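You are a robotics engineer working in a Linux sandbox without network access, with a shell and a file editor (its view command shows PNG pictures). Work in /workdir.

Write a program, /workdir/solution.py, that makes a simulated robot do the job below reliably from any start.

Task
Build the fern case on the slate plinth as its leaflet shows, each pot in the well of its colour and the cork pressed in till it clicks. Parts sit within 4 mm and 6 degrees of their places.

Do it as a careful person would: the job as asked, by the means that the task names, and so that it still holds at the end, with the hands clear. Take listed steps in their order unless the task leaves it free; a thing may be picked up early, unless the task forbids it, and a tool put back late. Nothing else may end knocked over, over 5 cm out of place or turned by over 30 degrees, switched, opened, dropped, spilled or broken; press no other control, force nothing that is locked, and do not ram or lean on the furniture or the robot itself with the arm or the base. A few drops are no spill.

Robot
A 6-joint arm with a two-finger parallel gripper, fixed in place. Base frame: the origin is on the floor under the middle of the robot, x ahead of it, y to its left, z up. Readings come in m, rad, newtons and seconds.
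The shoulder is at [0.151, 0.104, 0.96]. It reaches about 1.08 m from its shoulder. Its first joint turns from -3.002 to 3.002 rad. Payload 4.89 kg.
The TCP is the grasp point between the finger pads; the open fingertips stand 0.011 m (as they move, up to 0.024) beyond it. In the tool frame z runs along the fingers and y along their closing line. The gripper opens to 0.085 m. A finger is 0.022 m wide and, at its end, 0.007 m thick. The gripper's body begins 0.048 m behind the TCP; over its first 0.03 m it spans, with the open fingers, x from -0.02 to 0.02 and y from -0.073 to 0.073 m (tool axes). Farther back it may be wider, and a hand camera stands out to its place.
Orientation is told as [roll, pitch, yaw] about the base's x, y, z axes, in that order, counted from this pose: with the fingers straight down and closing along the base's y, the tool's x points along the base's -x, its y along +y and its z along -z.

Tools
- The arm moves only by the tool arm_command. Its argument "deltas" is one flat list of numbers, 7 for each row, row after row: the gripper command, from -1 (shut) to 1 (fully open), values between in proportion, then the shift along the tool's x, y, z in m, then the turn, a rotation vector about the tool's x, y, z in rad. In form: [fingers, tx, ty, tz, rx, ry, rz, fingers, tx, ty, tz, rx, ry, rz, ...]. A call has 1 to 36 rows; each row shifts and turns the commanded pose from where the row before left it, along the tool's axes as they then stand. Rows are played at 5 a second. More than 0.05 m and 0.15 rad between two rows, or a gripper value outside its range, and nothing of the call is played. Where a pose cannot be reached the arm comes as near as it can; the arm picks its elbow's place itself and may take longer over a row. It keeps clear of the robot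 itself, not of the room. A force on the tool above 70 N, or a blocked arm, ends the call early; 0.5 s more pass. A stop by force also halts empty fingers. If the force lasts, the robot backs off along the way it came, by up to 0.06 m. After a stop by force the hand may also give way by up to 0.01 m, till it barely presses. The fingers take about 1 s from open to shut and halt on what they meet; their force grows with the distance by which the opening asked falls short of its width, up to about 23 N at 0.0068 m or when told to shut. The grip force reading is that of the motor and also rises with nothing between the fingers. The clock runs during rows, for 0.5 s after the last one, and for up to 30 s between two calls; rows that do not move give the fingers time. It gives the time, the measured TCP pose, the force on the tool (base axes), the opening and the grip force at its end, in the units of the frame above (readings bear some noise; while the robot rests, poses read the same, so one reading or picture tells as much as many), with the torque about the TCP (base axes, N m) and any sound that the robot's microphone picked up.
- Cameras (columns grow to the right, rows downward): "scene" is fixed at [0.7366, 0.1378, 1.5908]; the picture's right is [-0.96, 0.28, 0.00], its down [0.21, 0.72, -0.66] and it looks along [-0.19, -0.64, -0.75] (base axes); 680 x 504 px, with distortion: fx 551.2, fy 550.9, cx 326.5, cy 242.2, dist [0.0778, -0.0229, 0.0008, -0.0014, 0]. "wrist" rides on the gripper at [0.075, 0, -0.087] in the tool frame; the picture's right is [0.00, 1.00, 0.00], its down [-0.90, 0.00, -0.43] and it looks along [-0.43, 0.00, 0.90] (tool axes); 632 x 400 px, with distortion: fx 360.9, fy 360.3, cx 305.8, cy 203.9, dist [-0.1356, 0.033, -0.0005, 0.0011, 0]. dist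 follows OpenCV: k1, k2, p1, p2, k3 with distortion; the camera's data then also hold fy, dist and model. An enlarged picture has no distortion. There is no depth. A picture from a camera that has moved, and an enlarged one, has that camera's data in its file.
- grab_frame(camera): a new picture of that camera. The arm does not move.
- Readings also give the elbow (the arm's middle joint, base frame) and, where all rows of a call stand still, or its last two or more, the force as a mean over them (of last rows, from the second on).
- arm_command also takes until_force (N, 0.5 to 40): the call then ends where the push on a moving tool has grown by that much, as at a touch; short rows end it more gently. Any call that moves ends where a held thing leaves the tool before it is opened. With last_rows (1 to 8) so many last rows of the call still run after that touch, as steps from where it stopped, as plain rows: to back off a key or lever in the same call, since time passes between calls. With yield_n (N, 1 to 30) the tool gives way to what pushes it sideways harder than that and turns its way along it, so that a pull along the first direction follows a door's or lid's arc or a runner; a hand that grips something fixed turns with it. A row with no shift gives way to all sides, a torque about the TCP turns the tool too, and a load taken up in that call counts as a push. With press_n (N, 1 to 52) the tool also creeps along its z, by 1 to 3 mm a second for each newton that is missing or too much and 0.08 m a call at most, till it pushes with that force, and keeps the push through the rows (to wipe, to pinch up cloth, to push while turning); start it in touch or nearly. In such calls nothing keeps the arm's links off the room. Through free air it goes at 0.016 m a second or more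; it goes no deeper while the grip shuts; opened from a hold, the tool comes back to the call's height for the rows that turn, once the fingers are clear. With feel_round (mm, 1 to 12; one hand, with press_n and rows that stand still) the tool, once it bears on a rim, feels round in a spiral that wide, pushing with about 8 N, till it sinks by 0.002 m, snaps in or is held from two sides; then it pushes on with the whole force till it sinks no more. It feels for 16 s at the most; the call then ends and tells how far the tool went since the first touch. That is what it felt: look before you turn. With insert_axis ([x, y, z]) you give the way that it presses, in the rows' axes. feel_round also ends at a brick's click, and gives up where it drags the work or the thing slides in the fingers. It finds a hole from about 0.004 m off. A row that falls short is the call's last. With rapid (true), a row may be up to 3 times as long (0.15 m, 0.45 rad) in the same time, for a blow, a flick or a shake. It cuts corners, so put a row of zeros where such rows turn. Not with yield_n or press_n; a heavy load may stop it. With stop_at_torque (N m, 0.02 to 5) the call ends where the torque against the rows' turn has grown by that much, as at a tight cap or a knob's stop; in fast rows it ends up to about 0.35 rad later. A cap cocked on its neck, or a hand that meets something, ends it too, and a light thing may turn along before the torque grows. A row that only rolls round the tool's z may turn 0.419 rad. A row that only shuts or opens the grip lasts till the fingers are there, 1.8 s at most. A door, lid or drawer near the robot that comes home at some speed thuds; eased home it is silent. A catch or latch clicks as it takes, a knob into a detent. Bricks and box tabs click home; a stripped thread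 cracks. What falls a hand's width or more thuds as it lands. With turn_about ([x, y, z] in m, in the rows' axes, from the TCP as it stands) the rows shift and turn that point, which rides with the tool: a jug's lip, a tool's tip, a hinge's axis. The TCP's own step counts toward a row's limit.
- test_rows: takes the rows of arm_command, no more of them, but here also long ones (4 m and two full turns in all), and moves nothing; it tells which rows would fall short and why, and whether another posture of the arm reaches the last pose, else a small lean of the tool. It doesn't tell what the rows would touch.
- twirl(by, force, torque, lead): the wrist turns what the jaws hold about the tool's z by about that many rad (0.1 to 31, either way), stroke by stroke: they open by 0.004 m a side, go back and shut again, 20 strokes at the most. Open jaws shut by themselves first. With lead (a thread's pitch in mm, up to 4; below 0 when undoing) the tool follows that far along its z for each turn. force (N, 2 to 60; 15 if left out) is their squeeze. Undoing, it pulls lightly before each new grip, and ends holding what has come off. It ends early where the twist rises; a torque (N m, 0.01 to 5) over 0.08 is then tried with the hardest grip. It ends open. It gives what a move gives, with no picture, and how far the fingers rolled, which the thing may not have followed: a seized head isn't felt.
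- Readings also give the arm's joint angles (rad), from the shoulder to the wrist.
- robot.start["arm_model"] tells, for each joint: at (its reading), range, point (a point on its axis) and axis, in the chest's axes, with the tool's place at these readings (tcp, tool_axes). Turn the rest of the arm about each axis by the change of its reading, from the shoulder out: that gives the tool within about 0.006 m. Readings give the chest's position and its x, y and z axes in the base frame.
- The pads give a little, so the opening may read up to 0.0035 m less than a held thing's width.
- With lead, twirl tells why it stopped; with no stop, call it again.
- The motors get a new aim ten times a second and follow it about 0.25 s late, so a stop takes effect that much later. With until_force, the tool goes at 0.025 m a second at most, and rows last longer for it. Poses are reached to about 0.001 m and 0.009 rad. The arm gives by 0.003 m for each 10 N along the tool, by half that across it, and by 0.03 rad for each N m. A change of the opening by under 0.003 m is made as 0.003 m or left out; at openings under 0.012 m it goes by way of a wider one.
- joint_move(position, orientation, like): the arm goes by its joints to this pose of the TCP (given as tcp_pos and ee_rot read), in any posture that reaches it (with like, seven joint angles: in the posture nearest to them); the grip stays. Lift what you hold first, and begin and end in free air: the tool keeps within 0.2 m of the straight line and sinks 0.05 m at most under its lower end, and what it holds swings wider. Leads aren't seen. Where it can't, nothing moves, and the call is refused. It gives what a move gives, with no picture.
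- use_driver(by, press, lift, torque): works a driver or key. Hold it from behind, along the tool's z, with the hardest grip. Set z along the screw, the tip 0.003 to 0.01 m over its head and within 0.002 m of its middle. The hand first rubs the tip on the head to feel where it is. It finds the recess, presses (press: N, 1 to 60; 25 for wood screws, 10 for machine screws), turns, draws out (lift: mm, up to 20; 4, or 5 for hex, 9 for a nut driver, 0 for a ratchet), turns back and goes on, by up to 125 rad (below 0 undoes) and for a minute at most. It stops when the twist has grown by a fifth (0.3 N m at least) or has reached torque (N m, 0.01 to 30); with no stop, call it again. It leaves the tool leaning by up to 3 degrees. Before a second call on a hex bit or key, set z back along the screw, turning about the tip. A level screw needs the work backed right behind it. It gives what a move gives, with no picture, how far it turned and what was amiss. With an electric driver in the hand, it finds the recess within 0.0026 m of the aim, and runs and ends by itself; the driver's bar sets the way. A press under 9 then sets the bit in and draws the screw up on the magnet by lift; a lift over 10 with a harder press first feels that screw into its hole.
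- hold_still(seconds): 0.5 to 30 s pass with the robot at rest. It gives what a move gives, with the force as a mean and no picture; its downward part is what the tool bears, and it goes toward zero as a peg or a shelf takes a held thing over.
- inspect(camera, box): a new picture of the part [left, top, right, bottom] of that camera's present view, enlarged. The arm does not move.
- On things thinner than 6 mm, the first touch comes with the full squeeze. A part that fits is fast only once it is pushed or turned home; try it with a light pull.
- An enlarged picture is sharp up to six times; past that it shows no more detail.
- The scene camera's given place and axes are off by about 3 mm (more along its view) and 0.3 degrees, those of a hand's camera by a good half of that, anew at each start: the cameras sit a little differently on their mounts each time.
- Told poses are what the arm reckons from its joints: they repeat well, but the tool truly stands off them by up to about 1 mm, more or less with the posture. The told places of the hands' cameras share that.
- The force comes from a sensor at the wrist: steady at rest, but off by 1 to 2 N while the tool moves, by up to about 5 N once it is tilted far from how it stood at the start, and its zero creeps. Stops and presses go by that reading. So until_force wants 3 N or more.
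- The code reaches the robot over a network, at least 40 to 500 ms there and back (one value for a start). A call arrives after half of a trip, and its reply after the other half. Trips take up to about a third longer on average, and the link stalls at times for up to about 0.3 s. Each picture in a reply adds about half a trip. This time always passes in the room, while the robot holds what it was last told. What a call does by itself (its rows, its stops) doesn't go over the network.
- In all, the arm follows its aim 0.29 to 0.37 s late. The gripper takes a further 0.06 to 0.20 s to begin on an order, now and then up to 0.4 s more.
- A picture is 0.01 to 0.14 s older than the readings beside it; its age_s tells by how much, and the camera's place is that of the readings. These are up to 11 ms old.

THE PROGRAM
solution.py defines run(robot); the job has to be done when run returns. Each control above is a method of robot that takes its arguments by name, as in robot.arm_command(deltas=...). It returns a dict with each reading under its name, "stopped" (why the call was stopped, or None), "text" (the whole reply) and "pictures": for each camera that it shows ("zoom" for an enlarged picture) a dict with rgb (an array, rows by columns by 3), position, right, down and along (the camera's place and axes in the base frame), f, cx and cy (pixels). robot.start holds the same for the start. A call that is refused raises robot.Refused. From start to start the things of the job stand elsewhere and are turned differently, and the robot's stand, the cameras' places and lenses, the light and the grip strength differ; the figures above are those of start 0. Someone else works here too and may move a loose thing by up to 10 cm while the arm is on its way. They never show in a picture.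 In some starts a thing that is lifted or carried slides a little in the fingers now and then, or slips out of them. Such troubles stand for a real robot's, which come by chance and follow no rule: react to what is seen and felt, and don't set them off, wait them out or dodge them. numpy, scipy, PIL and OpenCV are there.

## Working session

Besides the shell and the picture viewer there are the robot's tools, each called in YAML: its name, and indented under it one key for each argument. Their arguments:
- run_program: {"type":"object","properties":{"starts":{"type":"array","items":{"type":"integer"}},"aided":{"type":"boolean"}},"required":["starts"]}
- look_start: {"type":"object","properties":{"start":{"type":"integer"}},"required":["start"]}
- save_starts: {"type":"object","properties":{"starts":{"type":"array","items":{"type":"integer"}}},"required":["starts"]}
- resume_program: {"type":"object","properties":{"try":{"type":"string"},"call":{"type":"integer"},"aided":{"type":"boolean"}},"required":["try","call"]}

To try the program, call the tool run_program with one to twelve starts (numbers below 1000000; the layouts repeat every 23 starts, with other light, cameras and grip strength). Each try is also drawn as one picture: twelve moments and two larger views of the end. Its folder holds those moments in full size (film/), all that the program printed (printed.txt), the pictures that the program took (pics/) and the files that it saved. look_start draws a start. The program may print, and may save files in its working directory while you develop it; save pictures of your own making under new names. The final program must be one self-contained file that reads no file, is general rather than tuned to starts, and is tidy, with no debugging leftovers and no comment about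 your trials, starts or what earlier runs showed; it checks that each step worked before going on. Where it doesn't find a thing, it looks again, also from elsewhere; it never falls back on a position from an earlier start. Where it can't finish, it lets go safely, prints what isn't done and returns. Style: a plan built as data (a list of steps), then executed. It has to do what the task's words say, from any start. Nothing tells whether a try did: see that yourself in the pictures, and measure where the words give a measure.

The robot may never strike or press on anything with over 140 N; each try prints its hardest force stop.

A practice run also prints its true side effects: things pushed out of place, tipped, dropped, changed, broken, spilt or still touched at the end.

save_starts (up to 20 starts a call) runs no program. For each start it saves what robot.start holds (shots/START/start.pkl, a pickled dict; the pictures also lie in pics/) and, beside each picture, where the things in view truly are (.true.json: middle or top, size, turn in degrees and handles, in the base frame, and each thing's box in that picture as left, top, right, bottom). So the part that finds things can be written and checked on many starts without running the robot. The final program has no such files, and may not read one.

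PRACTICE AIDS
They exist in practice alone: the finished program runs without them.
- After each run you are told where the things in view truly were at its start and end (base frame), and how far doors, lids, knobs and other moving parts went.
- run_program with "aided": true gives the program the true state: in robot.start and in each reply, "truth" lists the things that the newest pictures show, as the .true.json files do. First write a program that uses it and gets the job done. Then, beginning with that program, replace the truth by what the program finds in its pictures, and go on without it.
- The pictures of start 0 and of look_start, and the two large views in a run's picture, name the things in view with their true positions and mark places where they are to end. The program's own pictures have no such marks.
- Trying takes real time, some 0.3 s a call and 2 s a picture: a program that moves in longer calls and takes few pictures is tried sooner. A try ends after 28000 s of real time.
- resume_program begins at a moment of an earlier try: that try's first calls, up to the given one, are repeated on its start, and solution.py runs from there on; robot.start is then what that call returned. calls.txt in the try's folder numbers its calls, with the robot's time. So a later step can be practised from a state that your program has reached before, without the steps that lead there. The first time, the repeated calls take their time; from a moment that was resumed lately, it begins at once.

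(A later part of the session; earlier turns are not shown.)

```bash
cd /workdir && ls && wc -l parts/*.py *.py && cat parts/a_base.py parts/b_shapes.py
```

```text
__pycache__
devlib.py
dv.py
fv.py
hooks.py
meas.py
mont.py
parts
pics
runs
shots
solution.py
start0
tmp
  122 parts/a_base.py
  179 parts/b_shapes.py
  168 parts/c_arm.py
  262 parts/d_vision.py
  204 parts/f_plan.py
  232 parts/g_job.py
   53 devlib.py
   19 dv.py
   36 fv.py
   46 hooks.py
   62 meas.py
   13 mont.py
   29 solution.py
 1425 total
"""Builds the fern case on its slate plinth, in the order of its leaflet.

The parts are found by colour in a survey of the table and then measured by fitting their
edges in enlarged pictures. Each part is measured again in the fingers, lined up with its
place, lowered under a force guard and looked at once more after it is let go.
Lengths are in metres, angles in radians, and poses are 4 x 4 matrices.
"""
import functools
import itertools
import math
from dataclasses import dataclass

import cv2
import numpy as np
from scipy.optimize import least_squares
from scipy.spatial import ConvexHull
from scipy.spatial.transform import Rotation

MM = 0.001
DEG = math.pi / 180
QUARTER = math.pi / 2
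UP = np.array([0.0, 0.0, 1.0])
FINGERS_DOWN = np.diag([-1.0, 1.0, -1.0, 1.0])


class Setback(Exception):
    """An attempt failed in a way that another attempt may mend."""


class Stuck(Exception):
    """The job can't go on."""


# ------------------------------------------------------------------------------- poses

def unit(vector):
    return np.asarray(vector, float) / np.linalg.norm(vector)


def wrap(angle, period=2 * math.pi):
    return (angle + period / 2) % period - period / 2


def twist(shift=(0, 0, 0), turn=(0, 0, 0)):
    matrix = np.eye(4)
    matrix[:3, :3] = Rotation.from_rotvec(turn).as_matrix()
    matrix[:3, 3] = shift
    return matrix


def pose(x=0.0, y=0.0, z=0.0, yaw=0.0):
    return twist((x, y, z), (0, 0, yaw))


def inverse(matrix):
    result = np.eye(4)
    result[:3, :3] = matrix[:3, :3].T
    result[:3, 3] = -matrix[:3, :3].T @ matrix[:3, 3]
    return result


def apply(matrix, points):
    return np.asarray(points, float) @ matrix[:3, :3].T + matrix[:3, 3]


def shifted(matrix, shift):
    return twist(shift) @ matrix


def raised(matrix, height):
    return shifted(matrix, height * UP)


def turned(matrix, turn, about):
    """The pose turned by a rotation vector of the base frame about a point."""
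    return twist(about, turn) @ shifted(matrix, -np.asarray(about))


def turn_of(matrix):
    return Rotation.from_matrix(matrix[:3, :3]).as_rotvec()


def yaw_of(matrix):
    """The turn about the vertical that is left when the tilt is taken out."""
    return math.atan2(matrix[1, 0] - matrix[0, 1], matrix[0, 0] + matrix[1, 1])


def tilt_of(matrix):
    return math.acos(np.clip(matrix[2, 2], -1, 1))


def levelled(matrix):
    return pose(*matrix[:3, 3], yaw_of(matrix))


def gap(a, b):
    """Distance and angle between two poses."""
    return np.linalg.norm(a[:3, 3] - b[:3, 3]), np.linalg.norm(turn_of(inverse(a) @ b))


def between(a, b, share):
    result = a @ twist(turn=share * turn_of(inverse(a) @ b))
    result[:3, 3] = a[:3, 3] + share * (b[:3, 3] - a[:3, 3])
    return result


def frame_of(position, axes):
    """The pose whose x, y and z axes are nearest to the three given directions."""
    matrix = twist(position)
    matrix[:3, :3] = Rotation.from_matrix(np.transpose(axes)).as_matrix()
    return matrix


def pointing(position, direction):
    """A pose whose z axis runs along a direction."""
    z = unit(direction)
    x = unit(np.cross(np.eye(3)[np.argmin(np.abs(z))], z))
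    matrix = np.eye(4)
    matrix[:3] = np.transpose([x, np.cross(z, x), z, position])
    return matrix


# ------------------------------------------------- shapes (their measures are millimetres)

class Solid:
    """A convex body, given by its corners."""

    def __init__(self, corners):
        self.corners = np.array(corners, float) * MM
        self.hull = ConvexHull(self.corners)
        self.planes = np.unique(self.hull.equations.round(7), axis=0)

    def heights(self, points):
        return points @ self.planes[:, :3].T + self.planes[:, 3]

    def distance(self, points):
        return self.heights(points).max(axis=-1)

    def hides(self, points, eye, margin):
        """Whether each line of sight passes through the body, grown by a margin."""
        start = self.heights(points) - margin
        slope = self.heights(eye) - margin - start
        slope[slope == 0] = 1e-12
        crossing = -start / slope
        return np.where(slope < 0, crossing, 0).max(axis=1) < np.where(slope > 0, crossing, 1).min(axis=1)

    def skin(self, spacing):
        """Points all over the surface, about one to each cell of a grid."""
        points = [self.corners]
        for triangle in self.corners[self.hull.simplices]:
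            count = math.ceil(np.ptp(triangle, axis=0).max() / spacing * 2)
            a, b = np.triu_indices(count + 1)
            points.append(np.c_[a, b - a, count - b] @ triangle / count)
        points = np.vstack(points)
        return points[np.unique(np.round(points / spacing), axis=0, return_index=True)[1]]


def block(x, y, z):
    """A box; a single number stands for the range from minus to plus that number."""
    return Solid(list(itertools.product(*[(-side, side) if np.isscalar(side) else side for side in (x, y, z)])))


def circle(radius, z, centre=(0, 0), count=24):
    angles = np.arange(count) * 2 * math.pi / count
    return np.c_[centre[0] + radius * np.cos(angles), centre[1] + radius * np.sin(angles), np.full(count, z)]


def square(half, z, centre=(0, 0)):
    return np.array([(centre[0] + half * x, centre[1] + half * y, z) for x, y in CORNERS])


def drum(low_radius, low, high_radius, high):
    return Solid(np.vstack([circle(low_radius, low, count=12), circle(high_radius, high, count=12)]))


def bars(outer, inner, z):
    """The four sides of a square ring."""
    return [solid for side in ((inner, outer), (-outer, -inner))
            for solid in (block(side, outer, z), block(outer, side, z))]


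def line(a, b):
    """Samples of an edge, each a point and its direction."""
    a, b = np.array(a, float), np.array(b, float)
    count = max(2, round(math.sqrt(np.linalg.norm(b - a)) * 1.5))
    shares = (np.arange(count)[:, None] + 1) / (count + 1)
    return np.c_[(a + shares * (b - a)) * MM, np.tile(unit(b - a), (count, 1))]


def loop(corners):
    return np.vstack([line(a, b) for a, b in zip(corners, np.roll(corners, -1, axis=0))])


def ring(radius, z, centre=(0, 0)):
    count = round(9 * math.sqrt(radius))
    return np.c_[circle(radius, z, centre, count) * MM, circle(1, 0, count=count) @ pose(yaw=QUARTER)[:3, :3].T]


def uprights(corners, low, high):
    return np.vstack([line((x, y, low), (x, y, high)) for x, y, *_ in corners])


def prism(half, low, high):
    return np.vstack([loop(square(half, low)), loop(square(half, high)), uprights(square(half, 0), low, high)])


class Shape:
    """A thing as the cameras see it and as the hand has to avoid it; z is 0 at its foot.

    Solids hide what lies behind them and glass doesn't. Drums are round bodies, whose
    outline depends on the point of view. A turn by the period leaves the shape the same.
    """

    def __init__(self, solids=(), edges=(), drums=(), glass=(), period=0.0, spacing=6 * MM):
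        self.solids = [*solids, *(drum(*measures) for measures in drums)]
        self.fixed_edges, self.drums, self.period = list(edges), drums, period
        self.cloud = np.vstack([solid.skin(spacing) for solid in (*self.solids, *glass)])
        self.low, self.high = self.cloud.min(axis=0), self.cloud.max(axis=0)
        self.middle = (self.low + self.high) / 2

    def edges(self, eye):
        """The samples of the edges that the shape itself doesn't hide from an eye."""
        edges = list(self.fixed_edges)
        for low_radius, low, high_radius, high in self.drums:
            radius = low_radius + (high_radius - low_radius) * (eye[2] / MM - low) / (high - low)
            cosine = radius * MM / max(math.hypot(*eye[:2]), MM)
            if abs(cosine) < 0.9:
                for angle in math.atan2(eye[1], eye[0]) + np.array([-1, 1]) * math.acos(cosine):
                    way = np.array([math.cos(angle), math.sin(angle)])
                    edges.append(line((*low_radius * way, low), (*high_radius * way, high)))
        edges = np.vstack(edges)
        for solid in self.solids:
            edges = edges[~solid.hides(edges[:, :3], eye, -0.15 * MM)]
        return edges


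CORNERS = ((-1, -1), (1, -1), (1, 1), (-1, 1))
SOCKETS = [(60 * x, 60 * y) for x, y in CORNERS]
WELLS = [(0, -25), (-25, 21), (25, 21)]
PLINTH_TOP, WELL_DEPTH, TENON, POST_BODY, PIN = 30.5, 10, 17, 111.6, 12
POST_TOP = TENON + POST_BODY
FRAME_THICKNESS, SPIGOT, ROOF_TOP, SHANK, CORK_TOP, POT_TOP, PANE_TOP = 16, 6, 80, 10, 25.7, 42.1, 110
STAND_TOP, STAND_FLOOR = 26, 8

PLINTH = Shape(
    [block(80, 80, (0, PLINTH_TOP - 1))],
    [loop(square(80, PLINTH_TOP)), *(loop(square(6.75, PLINTH_TOP - 0.9, socket)) for socket in SOCKETS)],
    period=2 * math.pi)

POST_SECTION = [(-9, -9), (9, -9), (9, -2.15), (4.2, -2.15), (4.2, 2.15), (9, 2.15),
                (9, 9), (2.15, 9), (2.15, 4.2), (-2.15, 4.2), (-2.15, 9), (-9, 9)]
POST = Shape(
    [block(9, 9, (TENON, POST_TOP)), block(6.5, 6.5, (0, TENON))],
    [loop([(x, y, POST_TOP) for x, y in POST_SECTION]), uprights(POST_SECTION, TENON, POST_TOP),
     loop(square(9, TENON)), loop(square(6.5, 0)), uprights(square(6.5, 0), 0, TENON),
     ring(1.5, POST_TOP + PIN)],
    drums=[(3.5, POST_TOP, 1.5, POST_TOP + PIN)], period=2 * math.pi)

PANE_OUTLINE = [(-52, 0), (52, 0), (55, 3), (55, 107), (52, 110), (-52, 110), (-55, 107), (-55, 3)]
PANE = Shape(
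    [block((48, 55), 1.5, (3, 107)), block((-55, -48), 1.5, (3, 107)),
     block(52, 1.5, (0, 7)), block(52, 1.5, (103, 110))],
    [*(loop([(x, y, z) for x, z in outline]) for y in (-1.5, 1.5)
       for outline in (PANE_OUTLINE, [(-48, 7), (48, 7), (48, 103), (-48, 103)])),
     *(line((x, -1.5, z), (x, 1.5, z)) for x, z in PANE_OUTLINE)],
    glass=[block(48, 1.5, (7, 103))], period=math.pi)

FRAME = Shape(
    bars(71, 47.8, (1.2, FRAME_THICKNESS - 1.2)),
    [prism(71, 0, FRAME_THICKNESS), loop(square(47.8, FRAME_THICKNESS - 1.2)), loop(square(47.8, 1.2)),
     *(ring(4.05, FRAME_THICKNESS - 1.2, socket) for socket in SOCKETS)],
    period=QUARTER)

ROOF = Shape(
    bars(72.5, 43.2, (SPIGOT, SPIGOT + 4)),
    [loop(square(72.5, SPIGOT)), loop(square(72.5, SPIGOT + 4)), loop(square(43.2, SPIGOT + 4)),
     ring(15, ROOF_TOP), ring(9, ROOF_TOP)],
    drums=[(15, ROOF_TOP - 20, 15, ROOF_TOP)],
    glass=[Solid([*square(72, SPIGOT + 4), *square(11, ROOF_TOP - 22)]), block(47, 47, (0, SPIGOT))],
    period=QUARTER)

CORK = Shape(
    edges=[ring(12, CORK_TOP), ring(13, CORK_TOP - 1.2), ring(12.6, SHANK), ring(6.8, 0)],
    drums=[(12.7, SHANK, 13, CORK_TOP - 1.2), (7.6, 1, 7.8, SHANK)], spacing=4 * MM)


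def potted(plant_top):
    return Shape(
        [drum(8, POT_TOP, 17, POT_TOP + 10), drum(17, POT_TOP + 10, 14, plant_top)],
        [ring(18.5, POT_TOP), ring(16.2, POT_TOP + 0.3), ring(18.5, POT_TOP - 11), ring(13.9, 1.2)],
        drums=[(18.5, POT_TOP - 11, 18.5, POT_TOP), (13.9, 1.2, 16.9, POT_TOP - 11)], spacing=5 * MM)


TALL_POT, LOW_POT = potted(76), potted(58)
POST_STAND = Shape([block(28, 28, (0, STAND_TOP))])
PANE_STAND = Shape([block(68, 22, (0, STAND_TOP))])
LEAFLET_CORNERS = [(-210, 0, 2), (210, 0, 2), (210, 150, 261), (-210, 150, 261)]
LEAFLET = Shape([Solid([*LEAFLET_CORNERS, *np.add(LEAFLET_CORNERS, (0, 4, -2))])], [loop(LEAFLET_CORNERS)],
                period=2 * math.pi, spacing=12 * MM)
```

```bash
cd /workdir && cat parts/c_arm.py parts/d_vision.py
```

```text
# --------------------------------------------------------------------------------- arm

FULL_OPENING = 85 * MM
REACH_MARGIN = 8 * MM
ROLL_LIMIT = 2.9
MAX_ROWS = 36


def fingertip(opening):
    """How far the fingertips stand beyond the TCP."""
    return 11 * MM + math.sqrt(0.0571 ** 2 - (0.0375 - (FULL_OPENING - opening) / 2) ** 2) - 0.043


@functools.lru_cache(maxsize=None)
def finger_solids(millimetres):
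    """The pads, then the rest of the fingers, in the tool's frame at an opening."""
    inner, tip = millimetres / 2, fingertip(millimetres * MM) / MM
    outlines = [
        [(11, inner, tip), (11, inner + 7, tip), (11, inner + 14, tip - 8), (11, inner + 14, tip - 38),
         (11, inner, tip - 38)],
        [(13, inner + 14, tip - 20), (19.5, inner + 32, tip - 40), (19.5, inner + 32, tip - 55),
         (19.5, inner + 2, tip - 55), (19.5, inner + 2, tip - 38)],
        [(19.5, inner + 32, tip - 50), (19.5, inner + 2, tip - 50), (19.5, 0, -72), (19.5, 0, -100),
         (19.5, 68, -100), (19.5, 68, -75)]]
    return [Solid([(x * front, y * side, z) for x, y, z in outline for front in (-1, 1)])
            for outline in outlines for side in (-1, 1)]


HAND_BODY = [drum(46, -300, 44, -70), block((-64, -30), 22, (-145, -80)), block((35, 98), 18, (-125, -76))]
WRIST_LINK, SIDE_LINK, FOREARM = drum(46, -60, 46, 100), drum(48, -190, 48, 55), drum(48, -40, 62, 392)


class Linkage:
    """What the arm reaches in its present posture, from the robot's own arm model."""

    def __init__(self, start):
        model = start["arm_model"]
        point = np.array(model["point"]) + start["chest position"]
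        side = np.array(model["axis"][1])
        tcp = np.array(model["tcp"]) + start["chest position"]
        along = np.array(model["tool_axes"][2])

        def in_plane(vector):
            return np.linalg.norm(vector - (vector @ side) * side)

        self.base = point[0]
        self.upper_arm, self.forearm = in_plane(point[3] - point[1]), in_plane(point[4] - point[3])
        self.hand = (tcp - point[5]) @ along
        centre = tcp - self.hand * along
        self.offset = (centre - self.base) @ side
        self.wrist = in_plane(centre - point[4])

    def bearing(self, point):
        """The angle of the first joint that brings the wrist's centre over a point."""
        x, y = point[:2] - self.base[:2]
        return math.atan2(y, x) - math.asin(min(1.0, self.offset / math.hypot(x, y)))

    def joints(self, tool):
        """The wrist's centre, its two axes, and the way from the shoulder to the forearm's end."""
        centre = tool[:3, 3] - self.hand * tool[:3, 2]
        bearing = self.bearing(centre)
        side = np.array([-math.sin(bearing), math.cos(bearing), 0.0])
        outward = unit(np.cross(tool[:3, 2], side))
        return centre, side, outward, centre - self.wrist * outward - self.offset * side - self.base

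    def slack(self, tool):
        """How much reach is left at a pose of the tool."""
        return self.upper_arm + self.forearm - np.linalg.norm(self.joints(tool)[3])

    def roll(self, tool):
        """The angle of the last joint."""
        outward = self.joints(tool)[2]
        return math.atan2(tool[:3, 0] @ np.cross(outward, tool[:3, 2]), -tool[:3, 0] @ outward)

    def bodies(self, tool):
        """The hand's body and the arm as far as the elbow, as solids with their poses."""
        centre, side, outward, stretch = self.joints(tool)
        length = np.linalg.norm(stretch)
        cosine = (length ** 2 + self.forearm ** 2 - self.upper_arm ** 2) / (2 * length * self.forearm)
        back = twist(turn=side * math.acos(min(1.0, cosine)))[:3, :3] @ -stretch
        return [*((solid, tool) for solid in HAND_BODY),
                (WRIST_LINK, pointing(centre, -outward)),
                (SIDE_LINK, pointing(centre - self.wrist * outward, side)),
                (FOREARM, pointing(self.base + stretch, back))]

    def within_reach(self, tool, pivot, margin=REACH_MARGIN):
        """The pose leant towards the robot about a point, just as far as the reach asks."""
        if self.slack(tool) >= margin:
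            return tool
        axis = np.cross(unit((pivot - self.base) * [1, 1, 0]), UP)
        low, high = 0.0, 1.0
        for _ in range(12):
            lean = (low + high) / 2
            if self.slack(turned(tool, lean * axis, pivot)) >= margin:
                high = lean
            else:
                low = lean
        return turned(tool, high * axis, pivot)

    def swing(self, a, b, carried, shares):
        """Poses between two that keep a carried frame as level as it is at their ends.

        They roll the way round that the last joint allows.
        """
        def parts(tool):
            frame = tool @ carried
            heading = self.bearing(tool[:3, 3] - self.hand * tool[:3, 2]) - self.roll(tool)
            yaw = yaw_of(frame)
            facing = yaw + yaw_of(inverse(carried) @ FINGERS_DOWN)
            yaw += heading + wrap(facing - heading) - facing
            return np.r_[frame[:3, 3], turn_of(frame @ pose(yaw=-yaw)), yaw]

        mixes = [(1 - share) * parts(a) + share * parts(b) for share in shares]
        return [twist(mix[:3], mix[3:6]) @ pose(yaw=mix[6]) @ inverse(carried) for mix in mixes]


class Arm:
    """Moves the tool and keeps its latest readings."""

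    def __init__(self, robot):
        self.robot = robot
        self.linkage = Linkage(robot.start)
        self.command = 1.0
        self.read(robot.start)

    def read(self, reply):
        self.reply = reply
        self.tool = twist(reply["tcp_pos"], Rotation.from_euler("xyz", reply["ee_rot"]).as_rotvec())
        self.tool = self.tool @ FINGERS_DOWN
        self.opening = reply["grip_width"]
        self.force = np.array(reply.get("mean force", reply["force"]))

    def play(self, rows, **options):
        """Plays rows of shift and turn; tells why they were stopped, if they were."""
        for first in range(0, len(rows), MAX_ROWS):
            deltas = [float(value) for row in rows[first:first + MAX_ROWS]
                      for value in (self.command, *row)]
            self.read(self.robot.arm_command(deltas=deltas, **options))
            if self.reply["stopped"]:
                return self.reply["stopped"]
        return None

    def follow(self, poses, step=40 * MM, pause=1, **options):
        """Takes the tool through the poses in rows of a given length, then pauses for some rows."""
        rows, last = [], self.tool
        for target in poses:
            distance, angle = gap(last, target)
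            count = max(1, math.ceil(max(distance / step, angle / 0.14) - 0.01))
            origin = last
            for index in range(1, count + 1):
                ahead = between(origin, target, index / count)
                delta = inverse(last) @ ahead
                rows.append(np.r_[delta[:3, 3], turn_of(delta)])
                last = ahead
        return self.play(rows + [np.zeros(6)] * pause, **options)

    def settle(self, target):
        """Goes to a nearby pose with a run-up that takes the joints' play up the same way each time."""
        bearing = self.linkage.bearing(target[:3, 3])
        run_up = shifted(target, apply(pose(yaw=bearing), (-2 * MM, 3 * MM, 8 * MM)))
        run_up = turned(run_up, (0, 0, -0.015), run_up[:3, 3])
        return self.follow([run_up, run_up, between(run_up, target, 0.5), target])

    def fingers(self, opening):
        self.command = float(np.clip(2 * opening / FULL_OPENING - 1, -1, 1))
        self.play([np.zeros(6)])


# ------------------------------------------------------------------ pictures and edge fits

EDGE_CONTRAST = 14.0
MOUNT_SPREAD = np.array([1.7 * MM] * 3 + [0.18 * DEG] * 3)


class View:
    """A picture, the camera's pose, and the parts of the robot that stood before it."""

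    def __init__(self, picture, place, hiders=()):
        self.image = picture["rgb"].astype(np.float32)
        self.size = np.array(self.image.shape[1::-1])
        self.focal = np.array([picture["f"], picture.get("fy", picture["f"])])
        self.centre = np.array([picture["cx"], picture["cy"]])
        self.distortion = picture.get("dist", np.zeros(5))
        self.place, self.hiders = place, list(hiders)
        self.slopes = {}

    @property
    def eye(self):
        return self.place[:3, 3]

    def pixels(self, local):
        """Where points of the camera's frame fall in the picture."""
        x, y = np.clip(local[..., :2] / np.maximum(local[..., 2:], MM), -1.5, 1.5).T
        k1, k2, p1, p2, k3 = self.distortion
        r2 = x * x + y * y
        gain = 1 + r2 * (k1 + r2 * (k2 + r2 * k3))
        bent = [x * gain + 2 * p1 * x * y + p2 * (r2 + 2 * x * x), y * gain + p1 * (r2 + 2 * y * y) + 2 * p2 * x * y]
        return np.transpose(bent) * self.focal + self.centre

    def project(self, points):
        return self.pixels(apply(inverse(self.place), points))

    def sees(self, points, hiders=(), margin=1.5 * MM):
        """Which points lie in the picture with nothing before them."""
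        pixels = self.project(points)
        seen = np.all((pixels > 4) & (pixels < self.size - 5), axis=1)
        for solid, place in (*self.hiders, *hiders):
            back = inverse(place)
            seen[seen] = ~solid.hides(apply(back, points[seen]), apply(back, self.eye), margin)
        return seen

    def slope(self, blur):
        """The colour gradient, squared as a complex number; a step's size is its contrast."""
        if blur not in self.slopes:
            smooth = cv2.GaussianBlur(self.image, (0, 0), blur) * (1.25 * math.hypot(blur, 0.8))
            across, down = (cv2.Sobel(smooth, cv2.CV_32F, *order, ksize=1) for order in ((1, 0), (0, 1)))
            self.slopes[blur] = np.dstack([(across ** 2 - down ** 2).sum(axis=2), 2 * (across * down).sum(axis=2)])
        return self.slopes[blur]


def sample(image, pixels):
    """The image's values at a table of pixel positions."""
    return cv2.remap(image, pixels.astype(np.float32), None, cv2.INTER_LINEAR, borderMode=cv2.BORDER_CONSTANT)


class Trace:
    """The edges of a shape that one view can see, to be matched with those in its picture."""

    def __init__(self, view, shape, place, hiders=()):
        edges = shape.edges(apply(inverse(place), view.eye))
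        edges = edges[view.sees(apply(place, edges[:, :3]), hiders)]
        local = inverse(view.place) @ place
        self.view, self.scale = view, view.focal[0] / max(apply(local, shape.middle)[2], 0.05)
        ahead = view.pixels(apply(local, edges[:, :3] + MM * edges[:, 3:])) - view.pixels(apply(local, edges[:, :3]))
        length = np.linalg.norm(ahead, axis=1)
        long_enough = length > 0.12 * MM * self.scale
        self.points = edges[long_enough, :3]
        self.along = ahead[long_enough] / length[long_enough, None]
        self.normal = self.along[:, ::-1] * [-1, 1]
        x, y = self.normal.T
        self.doubled = np.c_[x * x - y * y, 2 * x * y].astype(np.float32)

    def pixels(self, local):
        return self.view.pixels(apply(local, self.points))

    def agreement(self, pixels, width):
        """For each table row of positions, how many samples lie on an edge that runs their way."""
        slope = sample(self.view.slope(float(np.clip(round(width * self.scale), 1, 4))), pixels)
        size = np.hypot(slope[..., 0], slope[..., 1])
        along = slope[..., 0] * self.doubled[:, 0] + slope[..., 1] * self.doubled[:, 1]
        return (np.maximum(along, 0) ** 2 / (size + 1e-3) / (size + EDGE_CONTRAST ** 2)).sum(axis=1)

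    def match(self, pixels, reach):
        """The offset of the picture's likeliest edge along each sample's normal, and its weight."""
        reach = max(reach * self.scale, 1.2)
        offsets = np.arange(-round(4 * reach), round(4 * reach) + 1) * 0.5
        across = pixels[:, None] + offsets[:, None] * self.normal[:, None]
        slope = sum(sample(self.view.slope(1.0), across + step * self.along[:, None]) for step in (-2, 0, 2)) / 3
        strength = np.sqrt(np.maximum(np.einsum("nok,nk->no", slope, self.doubled), 0))
        before, here, after = strength[:, :-2], strength[:, 1:-1], strength[:, 2:]
        worth = here * (here >= before) * (here > after) * np.exp(-0.5 * (offsets[1:-1] / reach) ** 2)
        best = np.arange(len(pixels)), worth.argmax(axis=1)
        bend = np.minimum(before[best] - 2 * here[best] + after[best], -1e-6)
        offset = offsets[1:-1][best[1]] + np.clip(0.25 * (before[best] - after[best]) / bend, -0.25, 0.25)
        return offset, (worth[best] > 0) * here[best] ** 2 / (here[best] ** 2 + EDGE_CONTRAST ** 2)


class Alignment:
    """Seeks the unknowns that lay traces on the edges in their pictures.

    placings(unknowns) gives each trace's pose in its camera's frame; spread tells how far from
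    zero each unknown is likely to be.
    """

    def __init__(self, traces, placings, spread):
        self.traces, self.placings, self.spread = traces, placings, np.array(spread, float)
        self.free = np.flatnonzero(self.spread)
        self.unknowns = np.zeros(len(spread))
        self.used = [index for index, trace in enumerate(traces) if len(trace.points)]
        self.count = sum(len(trace.points) for trace in traces)

    def pixels(self, unknowns):
        placings = self.placings(unknowns)
        return [self.traces[index].pixels(placings[index]) for index in self.used]

    def linearised(self):
        """Each trace with its pixels, and how they move when a free unknown grows by its spread."""
        pixels = self.pixels(self.unknowns)
        moved = [self.pixels(self.unknowns + 0.01 * step) for step in np.diag(self.spread)[self.free]]
        return [(self.traces[index], pixels[k], np.array([(step[k] - pixels[k]) / 0.01 for step in moved]))
                for k, index in enumerate(self.used)]

    def search(self):
        """Tries many values at random, then fewer and fewer around the best."""
        chance = np.random.default_rng(0)
        terms = self.linearised()
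        best = np.zeros((1, len(self.free)))
        for scatter, count, width in ((1.0, 3000, 0.7 * MM), (0.25, 50, 0.5 * MM), (0.08, 25, 0.3 * MM)):
            trials = best + scatter * chance.normal(size=(count, *best.shape))
            trials = np.vstack([best, trials.reshape(-1, len(self.free))])
            score = sum(trace.agreement(pixels + np.tensordot(trials, slopes, 1), width)
                        for trace, pixels, slopes in terms) / self.count
            best = trials[np.argsort(0.004 * (trials ** 2).sum(axis=1) - score)[:30]]
        self.unknowns[self.free] += best[0] * self.spread[self.free]

    def refine(self, reaches=(0.8 * MM, 0.5 * MM, 0.3 * MM, 0.3 * MM)):
        """Robust least squares on the distances to the matched edges."""
        for reach in reaches:
            rows, offsets, weights, limits = [], [], [], []
            for trace, pixels, slopes in self.linearised():
                offset, weight = trace.match(pixels, reach)
                rows.append(np.einsum("knc,nc->nk", slopes, trace.normal))
                offsets.append(offset)
                weights.append(weight / (1 + (0.2 * MM * trace.scale) ** 2))
                limits.append(np.full(len(offset), max(0.5 * reach * trace.scale, 0.6)))
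            rows, offsets, weights, limits = (np.concatenate(part) for part in (rows, offsets, weights, limits))
            now, step = self.unknowns[self.free] / self.spread[self.free], np.zeros(len(self.free))
            for _ in range(4):
                weighted = rows.T * (weights / (1 + ((offsets - rows @ step) / limits) ** 2))
                step = np.linalg.solve(weighted @ rows + np.eye(len(step)), weighted @ offsets - now)
            self.unknowns[self.free] += step * self.spread[self.free]

    def support(self):
        """The share of the samples that lie on an edge."""
        pixels = self.pixels(self.unknowns)
        return sum(self.traces[index].agreement(pixels[k][None], 0.3 * MM)[0]
                   for k, index in enumerate(self.used)) / self.count


@dataclass
class Fit:
    motion: np.ndarray
    support: float
    count: int


def fit(items, views, spread, pivot, hiders=()):
    """The motion of a rigid group of shapes, each with its pose, that suits the pictures best.

    spread holds the likely shifts and turns along the axes of the pose pivot.
    """
    pairs = [(view, shape, place) for view in views for shape, place in items]
    before = np.array([inverse(view.place) @ pivot for view, _, _ in pairs])
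    after = np.array([inverse(pivot) @ place for _, _, place in pairs])
    unknowns, motion = np.zeros(6), np.eye(4)
    for rough in (True, False):
        traces = []
        for view, shape, place in pairs:
            others = bodies_of((other, motion @ there) for other, there in items if there is not place)
            traces.append(Trace(view, shape, motion @ place, [*hiders, *others]))
        alignment = Alignment(traces, lambda values: before @ twist(values[:3], values[3:]) @ after, spread)
        if alignment.count < 12:
            return Fit(np.eye(4), 0.0, alignment.count)
        alignment.unknowns = unknowns
        if rough:
            alignment.search()
        alignment.refine()
        motion = pivot @ twist(unknowns[:3], unknowns[3:]) @ inverse(pivot)
    return Fit(motion, alignment.support(), alignment.count)


def bodies_of(items):
    return [(solid, place) for shape, place in items for solid in shape.solids]


def place_of(picture):
    return frame_of(picture["position"], [picture["right"], picture["down"], picture["along"]])


class Cameras:
    """Takes pictures, and keeps what has been learnt about the cameras' true poses."""

    def __init__(self, arm):
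        self.arm, self.lenses = arm, arm.robot.start["pictures"]
        tool = frame_of(arm.tool[:3, 3], arm.robot.start["arm_model"]["tool_axes"])
        self.mount = self.told_mount = inverse(tool) @ place_of(self.lenses["wrist"])
        self.scene = place_of(self.lenses["scene"])

    def view(self, camera, picture):
        tool = self.arm.tool
        fingers = [(solid, tool) for solid in finger_solids(round(self.arm.opening / MM))]
        if camera == "wrist":
            return View(picture, tool @ self.mount, fingers)
        return View(picture, self.scene, fingers + self.arm.linkage.bodies(tool))

    def box(self, camera, points):
        """The part of a camera's picture around some points, or None if they lie outside it."""
        lens = self.view(camera, self.lenses[camera])
        pixels = lens.project(points)
        low, high = np.maximum(pixels.min(axis=0) - 10, 0), np.minimum(pixels.max(axis=0) + 10, lens.size)
        if np.any(high - low < 15):
            return None
        half = lens.size / 2 * max(((high - low) / lens.size).max(), 0.2)
        middle = np.clip((low + high) / 2, half, lens.size - half)
        return [int(value) for value in (*(middle - half), *(middle + half))]

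    def look(self, camera, points=None):
        """A new view, enlarged around the points if some are given."""
        box = None if points is None else self.box(camera, points)
        if box is None:
            picture = self.arm.robot.grab_frame(camera=camera)["pictures"][camera]
        else:
            picture = self.arm.robot.inspect(camera=camera, box=box)["pictures"]["zoom"]
        if camera == "wrist":
            self.arm.tool = place_of(picture) @ inverse(self.told_mount)
        return self.view(camera, picture)

    def calibrate_wrist(self, views, plinth, hiders=()):
        """Corrects the wrist camera's mount from views of the plinth; gives the plinth's pose."""
        tools = [view.place @ inverse(self.mount) for view in views]
        for view in views[:1], views:
            plinth = fit([(PLINTH, plinth)], view, (3 * MM, 3 * MM, 2 * MM, 0, 0, 0.03), plinth, hiders).motion @ plinth
        guesses = [fit([(PLINTH, plinth)], [view], (2 * MM,) * 3 + (0.004,) * 3, plinth, hiders).motion @ plinth
                   for view in views]

        def placings(values):
            mount = self.mount @ twist(values[:3], values[3:6])
            return [inverse(tool @ mount) @ plinth @ pose(*values[6:]) for tool in tools]

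        def mismatch(values):
            marks = square(80, PLINTH_TOP) * MM
            return np.r_[values[:6] / MOUNT_SPREAD * 0.15, np.ravel([
                view.pixels(apply(local, marks)) - view.project(apply(guess, marks))
                for view, guess, local in zip(views, guesses, placings(values))])]

        values = least_squares(mismatch, np.zeros(10), x_scale=MM, loss="soft_l1", f_scale=0.5).x
        plinth, self.mount = plinth @ pose(*values[6:]), self.mount @ twist(values[:3], values[3:6])
        return plinth
```

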